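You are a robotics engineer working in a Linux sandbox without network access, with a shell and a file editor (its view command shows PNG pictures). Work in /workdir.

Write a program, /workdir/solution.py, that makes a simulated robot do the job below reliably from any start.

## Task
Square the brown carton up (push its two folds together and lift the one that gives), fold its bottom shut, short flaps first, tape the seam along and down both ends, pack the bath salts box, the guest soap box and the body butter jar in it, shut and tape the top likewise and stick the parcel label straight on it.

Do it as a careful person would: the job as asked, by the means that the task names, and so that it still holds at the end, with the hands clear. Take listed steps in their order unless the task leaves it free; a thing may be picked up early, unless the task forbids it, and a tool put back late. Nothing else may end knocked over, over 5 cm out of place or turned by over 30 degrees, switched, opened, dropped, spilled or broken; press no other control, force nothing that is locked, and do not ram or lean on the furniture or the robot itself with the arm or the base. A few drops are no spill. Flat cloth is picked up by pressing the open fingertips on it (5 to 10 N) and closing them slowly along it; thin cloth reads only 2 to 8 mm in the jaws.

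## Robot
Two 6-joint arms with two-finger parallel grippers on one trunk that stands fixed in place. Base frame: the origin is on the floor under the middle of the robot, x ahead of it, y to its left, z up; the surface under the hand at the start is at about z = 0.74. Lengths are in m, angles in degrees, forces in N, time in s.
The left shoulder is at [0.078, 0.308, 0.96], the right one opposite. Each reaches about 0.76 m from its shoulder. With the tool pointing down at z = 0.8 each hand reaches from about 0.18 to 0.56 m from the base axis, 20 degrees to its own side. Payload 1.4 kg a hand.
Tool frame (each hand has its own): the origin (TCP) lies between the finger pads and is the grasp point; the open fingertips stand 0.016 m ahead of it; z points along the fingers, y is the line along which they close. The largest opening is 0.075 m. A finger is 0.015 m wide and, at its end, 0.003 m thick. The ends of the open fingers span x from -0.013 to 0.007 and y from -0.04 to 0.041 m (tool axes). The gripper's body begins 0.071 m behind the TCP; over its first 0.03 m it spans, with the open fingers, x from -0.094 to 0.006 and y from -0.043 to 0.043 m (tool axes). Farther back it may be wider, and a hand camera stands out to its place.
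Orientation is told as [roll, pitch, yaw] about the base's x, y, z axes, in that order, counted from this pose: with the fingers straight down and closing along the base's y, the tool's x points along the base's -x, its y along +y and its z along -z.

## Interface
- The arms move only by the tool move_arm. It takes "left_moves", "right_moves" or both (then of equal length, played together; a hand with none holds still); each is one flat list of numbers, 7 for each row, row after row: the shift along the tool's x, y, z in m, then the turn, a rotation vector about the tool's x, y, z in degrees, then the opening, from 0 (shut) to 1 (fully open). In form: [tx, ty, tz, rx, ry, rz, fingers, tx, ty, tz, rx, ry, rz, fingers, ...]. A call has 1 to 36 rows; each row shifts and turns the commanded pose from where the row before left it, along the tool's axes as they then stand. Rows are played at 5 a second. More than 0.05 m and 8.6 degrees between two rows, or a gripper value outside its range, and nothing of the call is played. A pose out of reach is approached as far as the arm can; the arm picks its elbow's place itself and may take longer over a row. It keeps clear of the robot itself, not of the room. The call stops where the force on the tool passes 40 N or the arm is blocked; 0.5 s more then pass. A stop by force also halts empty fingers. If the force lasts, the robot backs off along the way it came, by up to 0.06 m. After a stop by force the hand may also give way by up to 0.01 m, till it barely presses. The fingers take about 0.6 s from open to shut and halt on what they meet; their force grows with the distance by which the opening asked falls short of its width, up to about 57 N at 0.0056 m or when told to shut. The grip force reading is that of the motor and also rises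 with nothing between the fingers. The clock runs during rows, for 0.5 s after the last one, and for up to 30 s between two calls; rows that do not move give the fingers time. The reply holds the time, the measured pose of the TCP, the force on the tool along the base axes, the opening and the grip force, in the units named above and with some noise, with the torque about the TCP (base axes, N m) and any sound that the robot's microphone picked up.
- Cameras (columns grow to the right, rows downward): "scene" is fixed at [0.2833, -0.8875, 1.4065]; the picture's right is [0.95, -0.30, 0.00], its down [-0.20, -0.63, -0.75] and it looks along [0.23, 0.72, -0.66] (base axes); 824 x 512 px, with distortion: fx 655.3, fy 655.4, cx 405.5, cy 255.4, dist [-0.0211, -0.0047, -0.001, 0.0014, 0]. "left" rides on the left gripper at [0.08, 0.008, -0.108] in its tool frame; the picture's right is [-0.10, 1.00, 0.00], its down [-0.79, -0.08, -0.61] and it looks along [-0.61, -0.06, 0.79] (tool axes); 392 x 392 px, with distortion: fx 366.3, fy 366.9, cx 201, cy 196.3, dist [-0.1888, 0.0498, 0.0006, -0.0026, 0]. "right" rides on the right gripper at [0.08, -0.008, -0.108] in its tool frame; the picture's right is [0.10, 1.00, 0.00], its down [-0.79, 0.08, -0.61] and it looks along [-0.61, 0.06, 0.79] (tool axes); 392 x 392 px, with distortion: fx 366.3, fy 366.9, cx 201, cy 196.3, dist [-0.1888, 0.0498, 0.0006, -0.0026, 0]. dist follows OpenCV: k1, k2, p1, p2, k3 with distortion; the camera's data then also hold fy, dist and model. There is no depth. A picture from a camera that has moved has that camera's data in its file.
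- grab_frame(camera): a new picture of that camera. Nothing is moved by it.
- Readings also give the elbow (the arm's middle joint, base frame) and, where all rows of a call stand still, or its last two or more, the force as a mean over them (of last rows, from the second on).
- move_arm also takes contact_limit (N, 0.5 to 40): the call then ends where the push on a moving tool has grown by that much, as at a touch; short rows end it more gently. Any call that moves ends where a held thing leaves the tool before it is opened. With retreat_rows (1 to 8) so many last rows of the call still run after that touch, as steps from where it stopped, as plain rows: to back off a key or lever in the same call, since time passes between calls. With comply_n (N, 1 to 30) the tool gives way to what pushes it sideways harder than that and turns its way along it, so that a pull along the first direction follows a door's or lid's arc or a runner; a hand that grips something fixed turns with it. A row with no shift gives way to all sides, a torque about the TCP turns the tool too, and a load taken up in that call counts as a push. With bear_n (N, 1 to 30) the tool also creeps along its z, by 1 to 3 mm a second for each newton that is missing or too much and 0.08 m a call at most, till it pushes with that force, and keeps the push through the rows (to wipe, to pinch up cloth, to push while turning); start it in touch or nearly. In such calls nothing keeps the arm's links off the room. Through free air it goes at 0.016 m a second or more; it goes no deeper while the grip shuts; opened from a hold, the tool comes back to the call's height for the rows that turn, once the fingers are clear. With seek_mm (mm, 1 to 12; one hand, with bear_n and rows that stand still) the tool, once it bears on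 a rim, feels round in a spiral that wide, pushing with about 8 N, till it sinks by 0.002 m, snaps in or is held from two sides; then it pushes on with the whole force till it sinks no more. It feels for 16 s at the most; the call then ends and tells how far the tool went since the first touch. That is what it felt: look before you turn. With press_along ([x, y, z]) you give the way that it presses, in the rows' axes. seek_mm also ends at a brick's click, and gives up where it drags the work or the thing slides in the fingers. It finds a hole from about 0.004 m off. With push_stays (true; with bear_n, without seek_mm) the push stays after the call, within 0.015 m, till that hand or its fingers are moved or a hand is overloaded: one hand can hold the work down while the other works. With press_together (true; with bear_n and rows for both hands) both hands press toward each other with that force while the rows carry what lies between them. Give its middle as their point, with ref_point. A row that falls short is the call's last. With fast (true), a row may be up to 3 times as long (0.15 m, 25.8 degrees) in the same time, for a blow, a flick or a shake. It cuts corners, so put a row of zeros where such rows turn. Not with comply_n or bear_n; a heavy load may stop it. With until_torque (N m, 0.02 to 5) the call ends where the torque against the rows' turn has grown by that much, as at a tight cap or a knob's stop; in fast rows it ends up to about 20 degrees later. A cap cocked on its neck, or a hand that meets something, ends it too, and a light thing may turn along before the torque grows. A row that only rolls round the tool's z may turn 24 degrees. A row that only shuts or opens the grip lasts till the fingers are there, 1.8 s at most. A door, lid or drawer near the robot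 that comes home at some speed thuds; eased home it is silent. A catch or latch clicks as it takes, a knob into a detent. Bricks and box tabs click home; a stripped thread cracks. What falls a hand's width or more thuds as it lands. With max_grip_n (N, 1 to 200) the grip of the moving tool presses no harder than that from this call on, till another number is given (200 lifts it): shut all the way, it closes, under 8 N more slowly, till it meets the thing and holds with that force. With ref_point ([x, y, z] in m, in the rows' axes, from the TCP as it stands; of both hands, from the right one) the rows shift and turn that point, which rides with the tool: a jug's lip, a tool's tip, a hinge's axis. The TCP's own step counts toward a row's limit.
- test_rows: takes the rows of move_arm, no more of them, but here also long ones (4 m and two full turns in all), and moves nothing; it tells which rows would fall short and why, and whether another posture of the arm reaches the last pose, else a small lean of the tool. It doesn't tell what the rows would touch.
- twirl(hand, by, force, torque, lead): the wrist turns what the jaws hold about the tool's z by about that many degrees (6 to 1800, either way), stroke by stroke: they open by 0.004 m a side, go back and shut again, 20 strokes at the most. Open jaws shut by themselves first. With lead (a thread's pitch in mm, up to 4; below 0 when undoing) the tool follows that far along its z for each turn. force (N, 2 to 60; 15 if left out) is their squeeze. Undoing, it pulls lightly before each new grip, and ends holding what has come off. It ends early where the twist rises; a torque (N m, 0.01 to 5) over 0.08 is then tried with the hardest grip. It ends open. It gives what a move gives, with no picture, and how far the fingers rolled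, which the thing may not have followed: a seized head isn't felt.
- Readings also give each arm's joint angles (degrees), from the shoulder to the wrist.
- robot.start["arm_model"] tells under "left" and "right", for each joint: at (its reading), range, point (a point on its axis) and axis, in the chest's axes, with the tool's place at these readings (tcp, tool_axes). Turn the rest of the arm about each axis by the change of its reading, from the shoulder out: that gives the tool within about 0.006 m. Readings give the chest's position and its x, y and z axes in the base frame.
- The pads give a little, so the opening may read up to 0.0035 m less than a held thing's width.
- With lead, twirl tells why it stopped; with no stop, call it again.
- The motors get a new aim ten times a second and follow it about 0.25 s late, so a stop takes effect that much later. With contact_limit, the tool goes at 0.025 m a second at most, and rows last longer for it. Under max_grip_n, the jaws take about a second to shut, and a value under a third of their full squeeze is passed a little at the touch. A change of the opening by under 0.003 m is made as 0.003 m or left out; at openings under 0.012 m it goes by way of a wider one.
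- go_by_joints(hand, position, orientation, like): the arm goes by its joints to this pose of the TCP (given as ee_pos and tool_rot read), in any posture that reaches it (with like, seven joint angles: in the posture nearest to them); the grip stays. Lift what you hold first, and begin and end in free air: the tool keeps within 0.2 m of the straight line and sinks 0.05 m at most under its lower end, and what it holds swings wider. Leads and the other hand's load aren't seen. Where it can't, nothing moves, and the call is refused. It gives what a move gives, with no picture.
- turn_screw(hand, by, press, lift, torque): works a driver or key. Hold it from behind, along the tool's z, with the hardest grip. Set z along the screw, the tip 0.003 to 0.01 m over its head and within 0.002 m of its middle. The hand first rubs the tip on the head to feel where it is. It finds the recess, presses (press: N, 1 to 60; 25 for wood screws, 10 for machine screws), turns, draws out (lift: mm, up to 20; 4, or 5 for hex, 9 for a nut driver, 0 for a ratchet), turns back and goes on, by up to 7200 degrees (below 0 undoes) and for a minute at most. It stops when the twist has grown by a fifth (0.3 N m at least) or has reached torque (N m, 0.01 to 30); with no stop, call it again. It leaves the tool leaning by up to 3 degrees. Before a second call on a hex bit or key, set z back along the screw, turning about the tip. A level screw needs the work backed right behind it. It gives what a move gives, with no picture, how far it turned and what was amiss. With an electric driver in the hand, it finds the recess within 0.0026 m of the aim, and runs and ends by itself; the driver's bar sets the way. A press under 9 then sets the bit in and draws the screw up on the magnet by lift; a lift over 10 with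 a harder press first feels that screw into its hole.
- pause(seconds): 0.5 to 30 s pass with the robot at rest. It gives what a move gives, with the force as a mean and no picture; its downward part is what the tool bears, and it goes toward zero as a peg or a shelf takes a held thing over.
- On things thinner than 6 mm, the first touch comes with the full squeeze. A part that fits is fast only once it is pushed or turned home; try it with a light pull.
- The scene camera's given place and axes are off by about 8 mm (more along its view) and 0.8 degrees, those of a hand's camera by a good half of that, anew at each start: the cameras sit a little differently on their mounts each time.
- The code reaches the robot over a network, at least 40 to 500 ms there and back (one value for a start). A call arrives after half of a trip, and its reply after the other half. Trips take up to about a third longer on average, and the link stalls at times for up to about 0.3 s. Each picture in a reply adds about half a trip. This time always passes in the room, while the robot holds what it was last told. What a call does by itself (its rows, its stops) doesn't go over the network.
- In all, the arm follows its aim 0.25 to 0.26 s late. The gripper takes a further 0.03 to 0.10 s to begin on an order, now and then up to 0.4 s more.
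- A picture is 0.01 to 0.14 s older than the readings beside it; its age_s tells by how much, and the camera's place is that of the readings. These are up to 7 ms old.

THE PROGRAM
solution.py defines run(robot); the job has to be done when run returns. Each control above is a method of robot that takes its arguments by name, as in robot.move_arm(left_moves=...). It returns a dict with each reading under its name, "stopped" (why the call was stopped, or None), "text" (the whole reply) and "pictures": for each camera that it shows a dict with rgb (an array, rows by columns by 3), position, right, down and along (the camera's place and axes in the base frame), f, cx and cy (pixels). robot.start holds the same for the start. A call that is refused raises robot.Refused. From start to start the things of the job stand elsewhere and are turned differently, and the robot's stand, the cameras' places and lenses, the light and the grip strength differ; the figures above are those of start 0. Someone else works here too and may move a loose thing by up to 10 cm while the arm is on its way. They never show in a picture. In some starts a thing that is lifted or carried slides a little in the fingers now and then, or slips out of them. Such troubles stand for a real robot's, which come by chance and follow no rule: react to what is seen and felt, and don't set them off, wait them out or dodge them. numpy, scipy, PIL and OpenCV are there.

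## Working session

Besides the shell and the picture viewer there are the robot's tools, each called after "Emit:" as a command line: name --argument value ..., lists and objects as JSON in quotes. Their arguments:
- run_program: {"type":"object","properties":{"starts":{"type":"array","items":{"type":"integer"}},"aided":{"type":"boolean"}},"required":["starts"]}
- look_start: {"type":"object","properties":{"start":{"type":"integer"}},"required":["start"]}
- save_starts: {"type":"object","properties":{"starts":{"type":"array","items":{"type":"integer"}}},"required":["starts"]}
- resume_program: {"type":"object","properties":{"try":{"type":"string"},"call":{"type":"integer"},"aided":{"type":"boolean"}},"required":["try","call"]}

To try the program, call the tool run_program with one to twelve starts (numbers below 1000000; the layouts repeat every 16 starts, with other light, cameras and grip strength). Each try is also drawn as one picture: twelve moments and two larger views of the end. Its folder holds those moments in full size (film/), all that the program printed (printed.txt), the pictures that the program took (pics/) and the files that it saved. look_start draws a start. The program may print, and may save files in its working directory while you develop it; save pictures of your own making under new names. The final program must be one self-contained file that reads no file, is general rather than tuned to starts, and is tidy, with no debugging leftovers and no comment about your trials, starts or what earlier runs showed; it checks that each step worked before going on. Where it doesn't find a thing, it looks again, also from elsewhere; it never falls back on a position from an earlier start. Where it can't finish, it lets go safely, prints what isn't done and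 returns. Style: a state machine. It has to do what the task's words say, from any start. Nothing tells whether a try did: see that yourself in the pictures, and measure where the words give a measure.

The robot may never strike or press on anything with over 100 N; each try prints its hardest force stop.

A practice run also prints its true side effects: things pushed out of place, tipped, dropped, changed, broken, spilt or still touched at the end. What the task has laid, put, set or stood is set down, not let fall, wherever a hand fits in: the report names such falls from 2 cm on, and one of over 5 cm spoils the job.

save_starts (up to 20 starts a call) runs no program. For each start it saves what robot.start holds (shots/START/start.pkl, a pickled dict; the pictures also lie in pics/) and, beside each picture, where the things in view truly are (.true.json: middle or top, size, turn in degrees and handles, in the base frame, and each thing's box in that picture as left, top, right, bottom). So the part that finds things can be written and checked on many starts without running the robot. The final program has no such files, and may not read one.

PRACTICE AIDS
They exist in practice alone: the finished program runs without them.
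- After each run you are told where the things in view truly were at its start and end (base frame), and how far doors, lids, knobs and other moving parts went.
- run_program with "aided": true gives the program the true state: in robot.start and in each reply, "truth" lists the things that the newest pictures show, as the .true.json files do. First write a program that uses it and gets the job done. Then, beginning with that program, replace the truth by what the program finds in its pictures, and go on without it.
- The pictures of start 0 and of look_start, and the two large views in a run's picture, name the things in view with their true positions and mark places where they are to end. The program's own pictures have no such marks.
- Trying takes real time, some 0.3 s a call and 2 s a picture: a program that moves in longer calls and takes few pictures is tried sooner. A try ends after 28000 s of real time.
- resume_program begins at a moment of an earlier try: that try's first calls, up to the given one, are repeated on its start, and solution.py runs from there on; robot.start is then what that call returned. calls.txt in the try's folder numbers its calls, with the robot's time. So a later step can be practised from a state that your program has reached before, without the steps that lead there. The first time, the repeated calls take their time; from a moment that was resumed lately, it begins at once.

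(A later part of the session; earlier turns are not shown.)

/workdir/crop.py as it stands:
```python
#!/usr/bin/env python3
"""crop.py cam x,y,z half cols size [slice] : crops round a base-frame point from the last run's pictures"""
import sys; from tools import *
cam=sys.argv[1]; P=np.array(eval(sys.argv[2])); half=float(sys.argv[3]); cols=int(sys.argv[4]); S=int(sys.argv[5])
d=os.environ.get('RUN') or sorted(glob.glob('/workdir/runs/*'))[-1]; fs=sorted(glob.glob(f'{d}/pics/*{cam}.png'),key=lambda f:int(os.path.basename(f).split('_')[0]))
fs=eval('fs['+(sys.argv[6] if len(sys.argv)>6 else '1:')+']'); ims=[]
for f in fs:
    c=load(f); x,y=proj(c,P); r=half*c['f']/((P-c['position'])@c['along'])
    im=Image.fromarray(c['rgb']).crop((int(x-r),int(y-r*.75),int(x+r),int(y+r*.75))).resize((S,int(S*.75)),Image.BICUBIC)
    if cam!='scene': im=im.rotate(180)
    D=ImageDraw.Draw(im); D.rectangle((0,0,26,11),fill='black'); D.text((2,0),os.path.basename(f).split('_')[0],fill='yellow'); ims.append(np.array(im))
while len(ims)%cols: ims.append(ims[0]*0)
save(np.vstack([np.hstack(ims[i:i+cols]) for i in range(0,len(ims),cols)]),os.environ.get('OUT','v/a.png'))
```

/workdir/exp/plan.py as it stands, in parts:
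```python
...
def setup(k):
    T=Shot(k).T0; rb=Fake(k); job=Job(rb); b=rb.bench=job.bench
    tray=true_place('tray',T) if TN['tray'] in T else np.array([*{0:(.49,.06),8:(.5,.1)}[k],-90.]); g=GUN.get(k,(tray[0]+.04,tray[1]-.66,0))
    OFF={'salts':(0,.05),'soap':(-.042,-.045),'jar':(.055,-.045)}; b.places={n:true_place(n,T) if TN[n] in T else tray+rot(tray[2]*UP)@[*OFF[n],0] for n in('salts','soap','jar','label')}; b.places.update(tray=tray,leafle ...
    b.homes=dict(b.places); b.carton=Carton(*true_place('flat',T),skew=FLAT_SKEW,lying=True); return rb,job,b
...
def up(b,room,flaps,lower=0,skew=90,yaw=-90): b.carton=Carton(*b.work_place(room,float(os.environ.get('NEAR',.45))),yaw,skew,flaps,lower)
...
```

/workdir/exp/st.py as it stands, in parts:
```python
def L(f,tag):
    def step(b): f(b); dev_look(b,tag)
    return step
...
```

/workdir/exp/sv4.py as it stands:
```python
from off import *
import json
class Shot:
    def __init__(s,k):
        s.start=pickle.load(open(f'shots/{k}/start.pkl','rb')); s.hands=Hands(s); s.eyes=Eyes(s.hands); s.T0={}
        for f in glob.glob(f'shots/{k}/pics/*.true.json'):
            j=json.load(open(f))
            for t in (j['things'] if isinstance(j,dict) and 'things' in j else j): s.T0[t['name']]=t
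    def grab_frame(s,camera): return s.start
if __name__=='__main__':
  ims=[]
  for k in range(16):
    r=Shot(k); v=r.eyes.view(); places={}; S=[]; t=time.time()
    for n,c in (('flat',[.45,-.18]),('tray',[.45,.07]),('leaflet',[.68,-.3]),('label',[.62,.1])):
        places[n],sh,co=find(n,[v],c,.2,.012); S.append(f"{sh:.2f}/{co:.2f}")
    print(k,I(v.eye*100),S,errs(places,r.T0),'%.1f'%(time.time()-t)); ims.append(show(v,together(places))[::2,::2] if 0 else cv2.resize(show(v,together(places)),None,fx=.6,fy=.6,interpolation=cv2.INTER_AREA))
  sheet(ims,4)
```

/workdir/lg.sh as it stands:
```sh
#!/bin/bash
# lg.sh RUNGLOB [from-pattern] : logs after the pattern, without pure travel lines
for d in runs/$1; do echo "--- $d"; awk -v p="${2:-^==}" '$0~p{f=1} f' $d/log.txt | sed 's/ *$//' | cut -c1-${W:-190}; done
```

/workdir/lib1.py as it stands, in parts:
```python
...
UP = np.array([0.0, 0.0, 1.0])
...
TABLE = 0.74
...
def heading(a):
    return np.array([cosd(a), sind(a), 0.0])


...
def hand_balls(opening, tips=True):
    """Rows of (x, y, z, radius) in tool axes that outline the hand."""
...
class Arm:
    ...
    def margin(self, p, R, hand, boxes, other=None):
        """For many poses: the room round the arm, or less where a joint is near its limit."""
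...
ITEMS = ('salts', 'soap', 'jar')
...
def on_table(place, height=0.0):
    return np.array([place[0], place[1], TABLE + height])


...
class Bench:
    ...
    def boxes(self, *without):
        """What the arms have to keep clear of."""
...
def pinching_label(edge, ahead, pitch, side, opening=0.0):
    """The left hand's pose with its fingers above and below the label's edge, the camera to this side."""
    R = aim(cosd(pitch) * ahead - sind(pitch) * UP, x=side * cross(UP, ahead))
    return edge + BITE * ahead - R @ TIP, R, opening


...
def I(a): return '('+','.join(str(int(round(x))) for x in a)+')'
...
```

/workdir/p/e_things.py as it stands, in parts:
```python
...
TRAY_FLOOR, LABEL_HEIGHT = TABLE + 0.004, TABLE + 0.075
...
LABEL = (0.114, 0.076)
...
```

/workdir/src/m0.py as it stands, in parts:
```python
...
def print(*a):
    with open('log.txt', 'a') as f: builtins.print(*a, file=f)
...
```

```bash
cd /workdir && W=120 ./lg.sh "099*" | head -50; ls runs/099_start5/pics | wc -l; RUN=runs/099_start5 python3 crop.py scene "(.42,-.19,.89)" .16 4 320 "1:13"
```

```text
--- runs/099_start5
== stick
#980 R(368,-383,1008)e(4,-1,0)f(1,0,-2)w75 up(455,-195,-89,91)(89,90,90,90) t-90 z792
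#982 L(417,-173,955)e(3,0,0)f(5,-5,-3)w0 up(455,-195,-89,91)(89,90,90,90) t-90 z792
#985 L(413,-172,954)e(0,0,-1)f(3,-4,-4)w0 up(455,-195,-89,91)(89,90,90,90) t-90 z792
   label (8,-43,82) 1 35 (51,112) 0
#987 R(418,-298,947)e(2,-1,2)f(0,0,2)w0 up(455,-195,-89,91)(89,90,90,90) t-90 z792
#990 R(415,-296,945)e(-1,0,0)f(1,0,1)w0 up(455,-195,-89,91)(89,90,90,90) t-90 z792
#992 L(411,-171,925)e(-2,1,1)f(0,0,4)w0 up(455,-195,-89,91)(89,90,90,90) t-90 z792
   label (7,-45,55) 1 37 (24,86) 0
#994 L(413,-171,911)e(-1,1,1)f(0,-1,3)w0 up(455,-195,-89,91)(89,90,90,90) t-90 z792
   label (7,-44,41) 1 37 (9,72) 0
#996 L(412,-170,901)e(-1,0,1)f(0,-1,3)w0 up(455,-195,-89,91)(89,90,90,90) t-90 z792
   label (7,-45,32) 1 34 (3,62) 0
#998 L(412,-166,892)e(-1,-2,6)f(-2,2,3)w0 up(455,-195,-89,91)(89,90,90,90) t-90 z792
   label (6,-44,27) 1 28 (2,53) 0
#1000 L(410,-162,877)e(-3,-2,7)f(-4,2,3)w0 up(455,-195,-89,91)(88,90,90,90) t-90 z792
   label (4,-46,21) 360 19 (2,39) 0
#1002 L(410,-159,866)e(-3,-3,8)f(-4,3,2)w0 up(455,-195,-89,91)(88,90,90,90) t-90 z792
   label (2,-45,15) 360 9 (2,29) 0
#1004 R(408,-235,876)e(-6,1,1)f(0,-1,2)w0 up(455,-195,-89,91)(88,90,90,90) t-90 z792
   label (2,-45,15) 360 8 (2,28) 0
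#1006 R(412,-234,865)e(-1,5,28)f(-4,-9,27)w0 up(458,-189,-89,91)(88,90,90,90) t-90 z792
   label (7,-48,14) 0 8 (2,27) 0
#1008 R(412,-234,866)e(1,8,37)f(-4,-8,28)w0 up(458,-189,-89,91)(88,90,90,90) t-90 z792
   label (6,-48,14) 0 8 (2,27) 0
#1010 L(410,-158,863)e(-3,-2,6)f(-3,2,1)w11 up(458,-189,-89,91)(88,90,90,90) t-90 z792
   label (5,-48,12) 0 12 (2,23) 0
#1012 L(412,-146,856)e(-1,0,-1)f(4,-5,-3)w11 up(458,-189,-89,91)(88,90,90,90) t-90 z792
   label (4,-47,5) 0 2 (2,9) 0
#1014 L(412,-131,857)e(-1,2,-2)f(3,-4,-3)w11 up(458,-189,-89,91)(88,90,90,90) t-90 z792
   label (4,-47,3) 0 1 (2,5) 0
#1016 L(413,-114,871)e(1,-1,1)f(4,-4,-3)w11 up(458,-189,-89,91)(88,90,90,90) t-90 z792
   label (4,-47,3) 0 1 (2,5) 0
#1018 L(412,-80,900)e(0,-8,-5)f(4,-5,-3)w11 up(458,-189,-89,90)(89,90,90,90) t-90 z792 left hand out of reach, approache
TROUBLE stick a pose was out of reach
MARK trouble 1018
42
```

View /workdir/v/a.png

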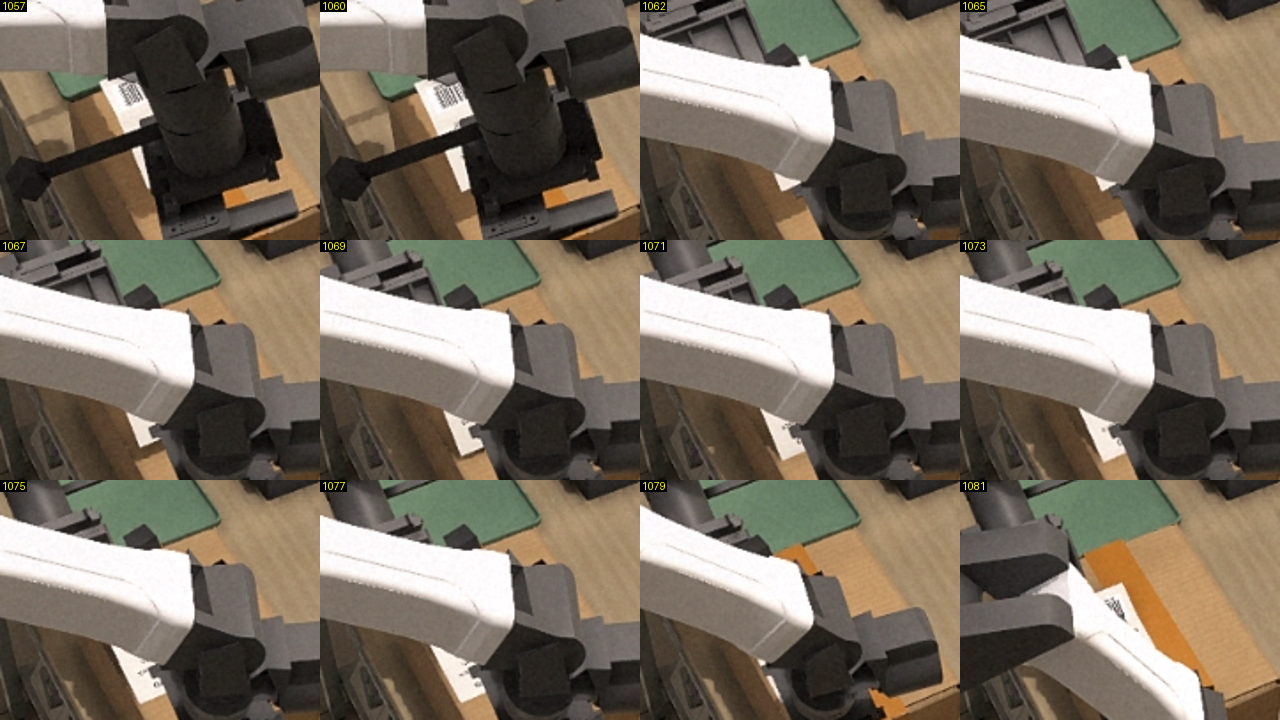

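```bash
cd /workdir && cat > exp/lf.py <<'E'
from plan import *
for k in range(16):
    rb,job,b=setup(k); L=b.hands.left
    for n in ITEMS: del b.places[n]
    up(b,.2,(90,)*4,90); c=b.carton; place=b.places['label']; ahead=heading(place[2]); edge=on_table(place,LABEL_HEIGHT-TABLE)-LABEL[0]/2*ahead; out=[]
    for side in (1,-1):
        m=[min(L.margin(*pinching_label(edge-back*ahead+up_*UP,ahead,pitch,side)[:2],hand_balls(.45,False),b.boxes('label')) for back,up_ in((.05,0),(0,0),(.03,.07))) for pitch in range(0,46,5)]
        out.append(f'take{side}'+I(np.array(m)*1000))
        for half in(-1,1):
            spot=c.rim+half*.036*c.v+.002*UP
            m=[L.margin(*pinching_label(spot+a*c.u+h*UP,c.u,p,side)[:2],hand_balls(.15,False),b.boxes()) for a,h,p in((-.04,.11,20),(-.04,.055,20),(-.056,.012,28),(-.08,.014,28))]
            out.append(f'lay{half}'+I(np.array(m)*1000))
    print(k,I(place*[1000,1000,1]),I(c.place[:2]*1000),*out)
E
python3 -W ignore exp/lf.py
```

```text
0 (674,67,-6) (465,-240) take1(4,32,39,46,53,58,63,68,73,78) lay-1(35,35,8,3) lay1(20,20,-59,-66) take-1(-78,3,37,46,53,58,63,65,62,58) lay-1(93,38,8,13) lay1(-135,-79,-117,13)
1 (683,56,2) (465,-250) take1(26,32,39,46,53,58,63,68,73,78) lay-1(36,36,8,5) lay1(22,22,-56,-63) take-1(-57,26,39,46,53,47,38,31,24,19) lay-1(93,38,8,13) lay1(-168,-123,-150,-60)
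2 (655,108,-7) (465,-200) take1(-82,0,36,46,53,58,63,68,73,78) lay-1(26,26,-52,-60) lay1(10,10,-72,-80) take-1(-107,-76,9,46,53,58,63,68,73,76) lay-1(93,38,8,13) lay1(38,38,8,13)
3 (634,70,0) (450,-218) take1(-57,30,39,46,53,58,63,68,69,69) lay-1(33,33,7,0) lay1(18,18,-62,-70) take-1(-103,-68,20,46,52,50,42,35,29,24) lay-1(93,38,8,13) lay1(54,38,8,13)
4 (612,140,-9) (450,-150) take1(-134,-101,-65,26,53,58,63,68,73,78) lay-1(16,16,-65,-76) lay1(-53,-53,-87,-98) take-1(-154,-122,-86,4,46,52,59,68,73,78) lay-1(93,38,8,13) lay1(93,38,8,13)
5 (684,70,0) (465,-200) take1(26,32,39,46,51,51,51,51,51,51) lay-1(26,26,-52,-60) lay1(10,10,-72,-80) take-1(-65,17,32,32,35,39,45,44,38,34) lay-1(93,38,8,13) lay1(38,38,8,13)
6 (562,106,-1) (450,-211) take1(-127,-87,7,35,44,58,63,68,73,78) lay-1(32,32,6,-52) lay1(16,16,-64,-72) take-1(-181,-145,-104,-59,21,25,32,38,33,29) lay-1(93,38,8,13) lay1(63,38,8,13)
7 (584,70,0) (450,-222) take1(-87,4,39,46,53,58,63,68,73,73) lay-1(34,34,8,2) lay1(19,19,-61,-68) take-1(-140,-103,-62,31,51,41,31,24,17,12) lay-1(93,38,8,13) lay1(45,38,8,13)
8 (664,54,0) (475,-200) take1(21,32,35,35,35,35,35,35,35,35) lay-1(24,24,-55,-63) lay1(8,8,-74,-83) take-1(-73,10,16,16,20,26,33,35,29,24) lay-1(93,38,8,13) lay1(-51,35,8,13)
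9 (618,6,-19) (450,-300) take1(-82,-50,34,46,53,58,63,68,73,78) lay-1(47,38,8,13) lay1(34,34,8,4) take-1(-102,-72,13,46,53,58,63,68,73,78) lay-1(75,38,8,13) lay1(-277,-234,-255,-164)
10 (630,137,0) (450,-150) take1(-95,-60,28,46,53,58,63,68,68,68) lay-1(16,16,-65,-76) lay1(-53,-53,-87,-98) take-1(-133,-100,-63,27,51,55,59,59,55,52) lay-1(93,38,8,13) lay1(93,38,8,13)
11 (678,88,12) (466,-208) take1(26,32,32,35,37,37,37,37,38,40) lay-1(28,28,0,-58) lay1(12,12,-69,-78) take-1(-55,12,13,14,18,18,6,-54,-63,-69) lay-1(93,38,8,13) lay1(19,38,8,13)
12 (601,-24,-2) (450,-300) take1(26,32,39,46,53,58,61,61,61,61) lay-1(47,38,8,13) lay1(34,34,8,4) take-1(-78,10,39,44,38,24,13,3,-54,-60) lay-1(75,38,8,13) lay1(-277,-234,-255,-164)
13 (676,-39,3) (484,-314) take1(26,32,39,46,46,46,46,6,-132,-217) lay-1(43,38,8,13) lay1(-68,21,5,-51) take-1(25,25,26,26,29,18,6,-55,-63,-70) lay-1(-153,-111,-126,13) lay1(-515,-471,-495,-400)
14 (684,20,0) (465,-250) take1(26,32,39,46,51,51,51,51,51,51) lay-1(36,36,8,5) lay1(22,22,-56,-63) take-1(7,32,32,32,35,39,36,28,22,16) lay-1(93,38,8,13) lay1(-168,-123,-150,-60)
15 (684,20,0) (465,-250) take1(26,32,39,46,51,51,51,51,51,51) lay-1(36,36,8,5) lay1(22,22,-56,-63) take-1(7,32,32,32,35,39,36,28,22,16) lay-1(93,38,8,13) lay1(-168,-123,-150,-60)
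```

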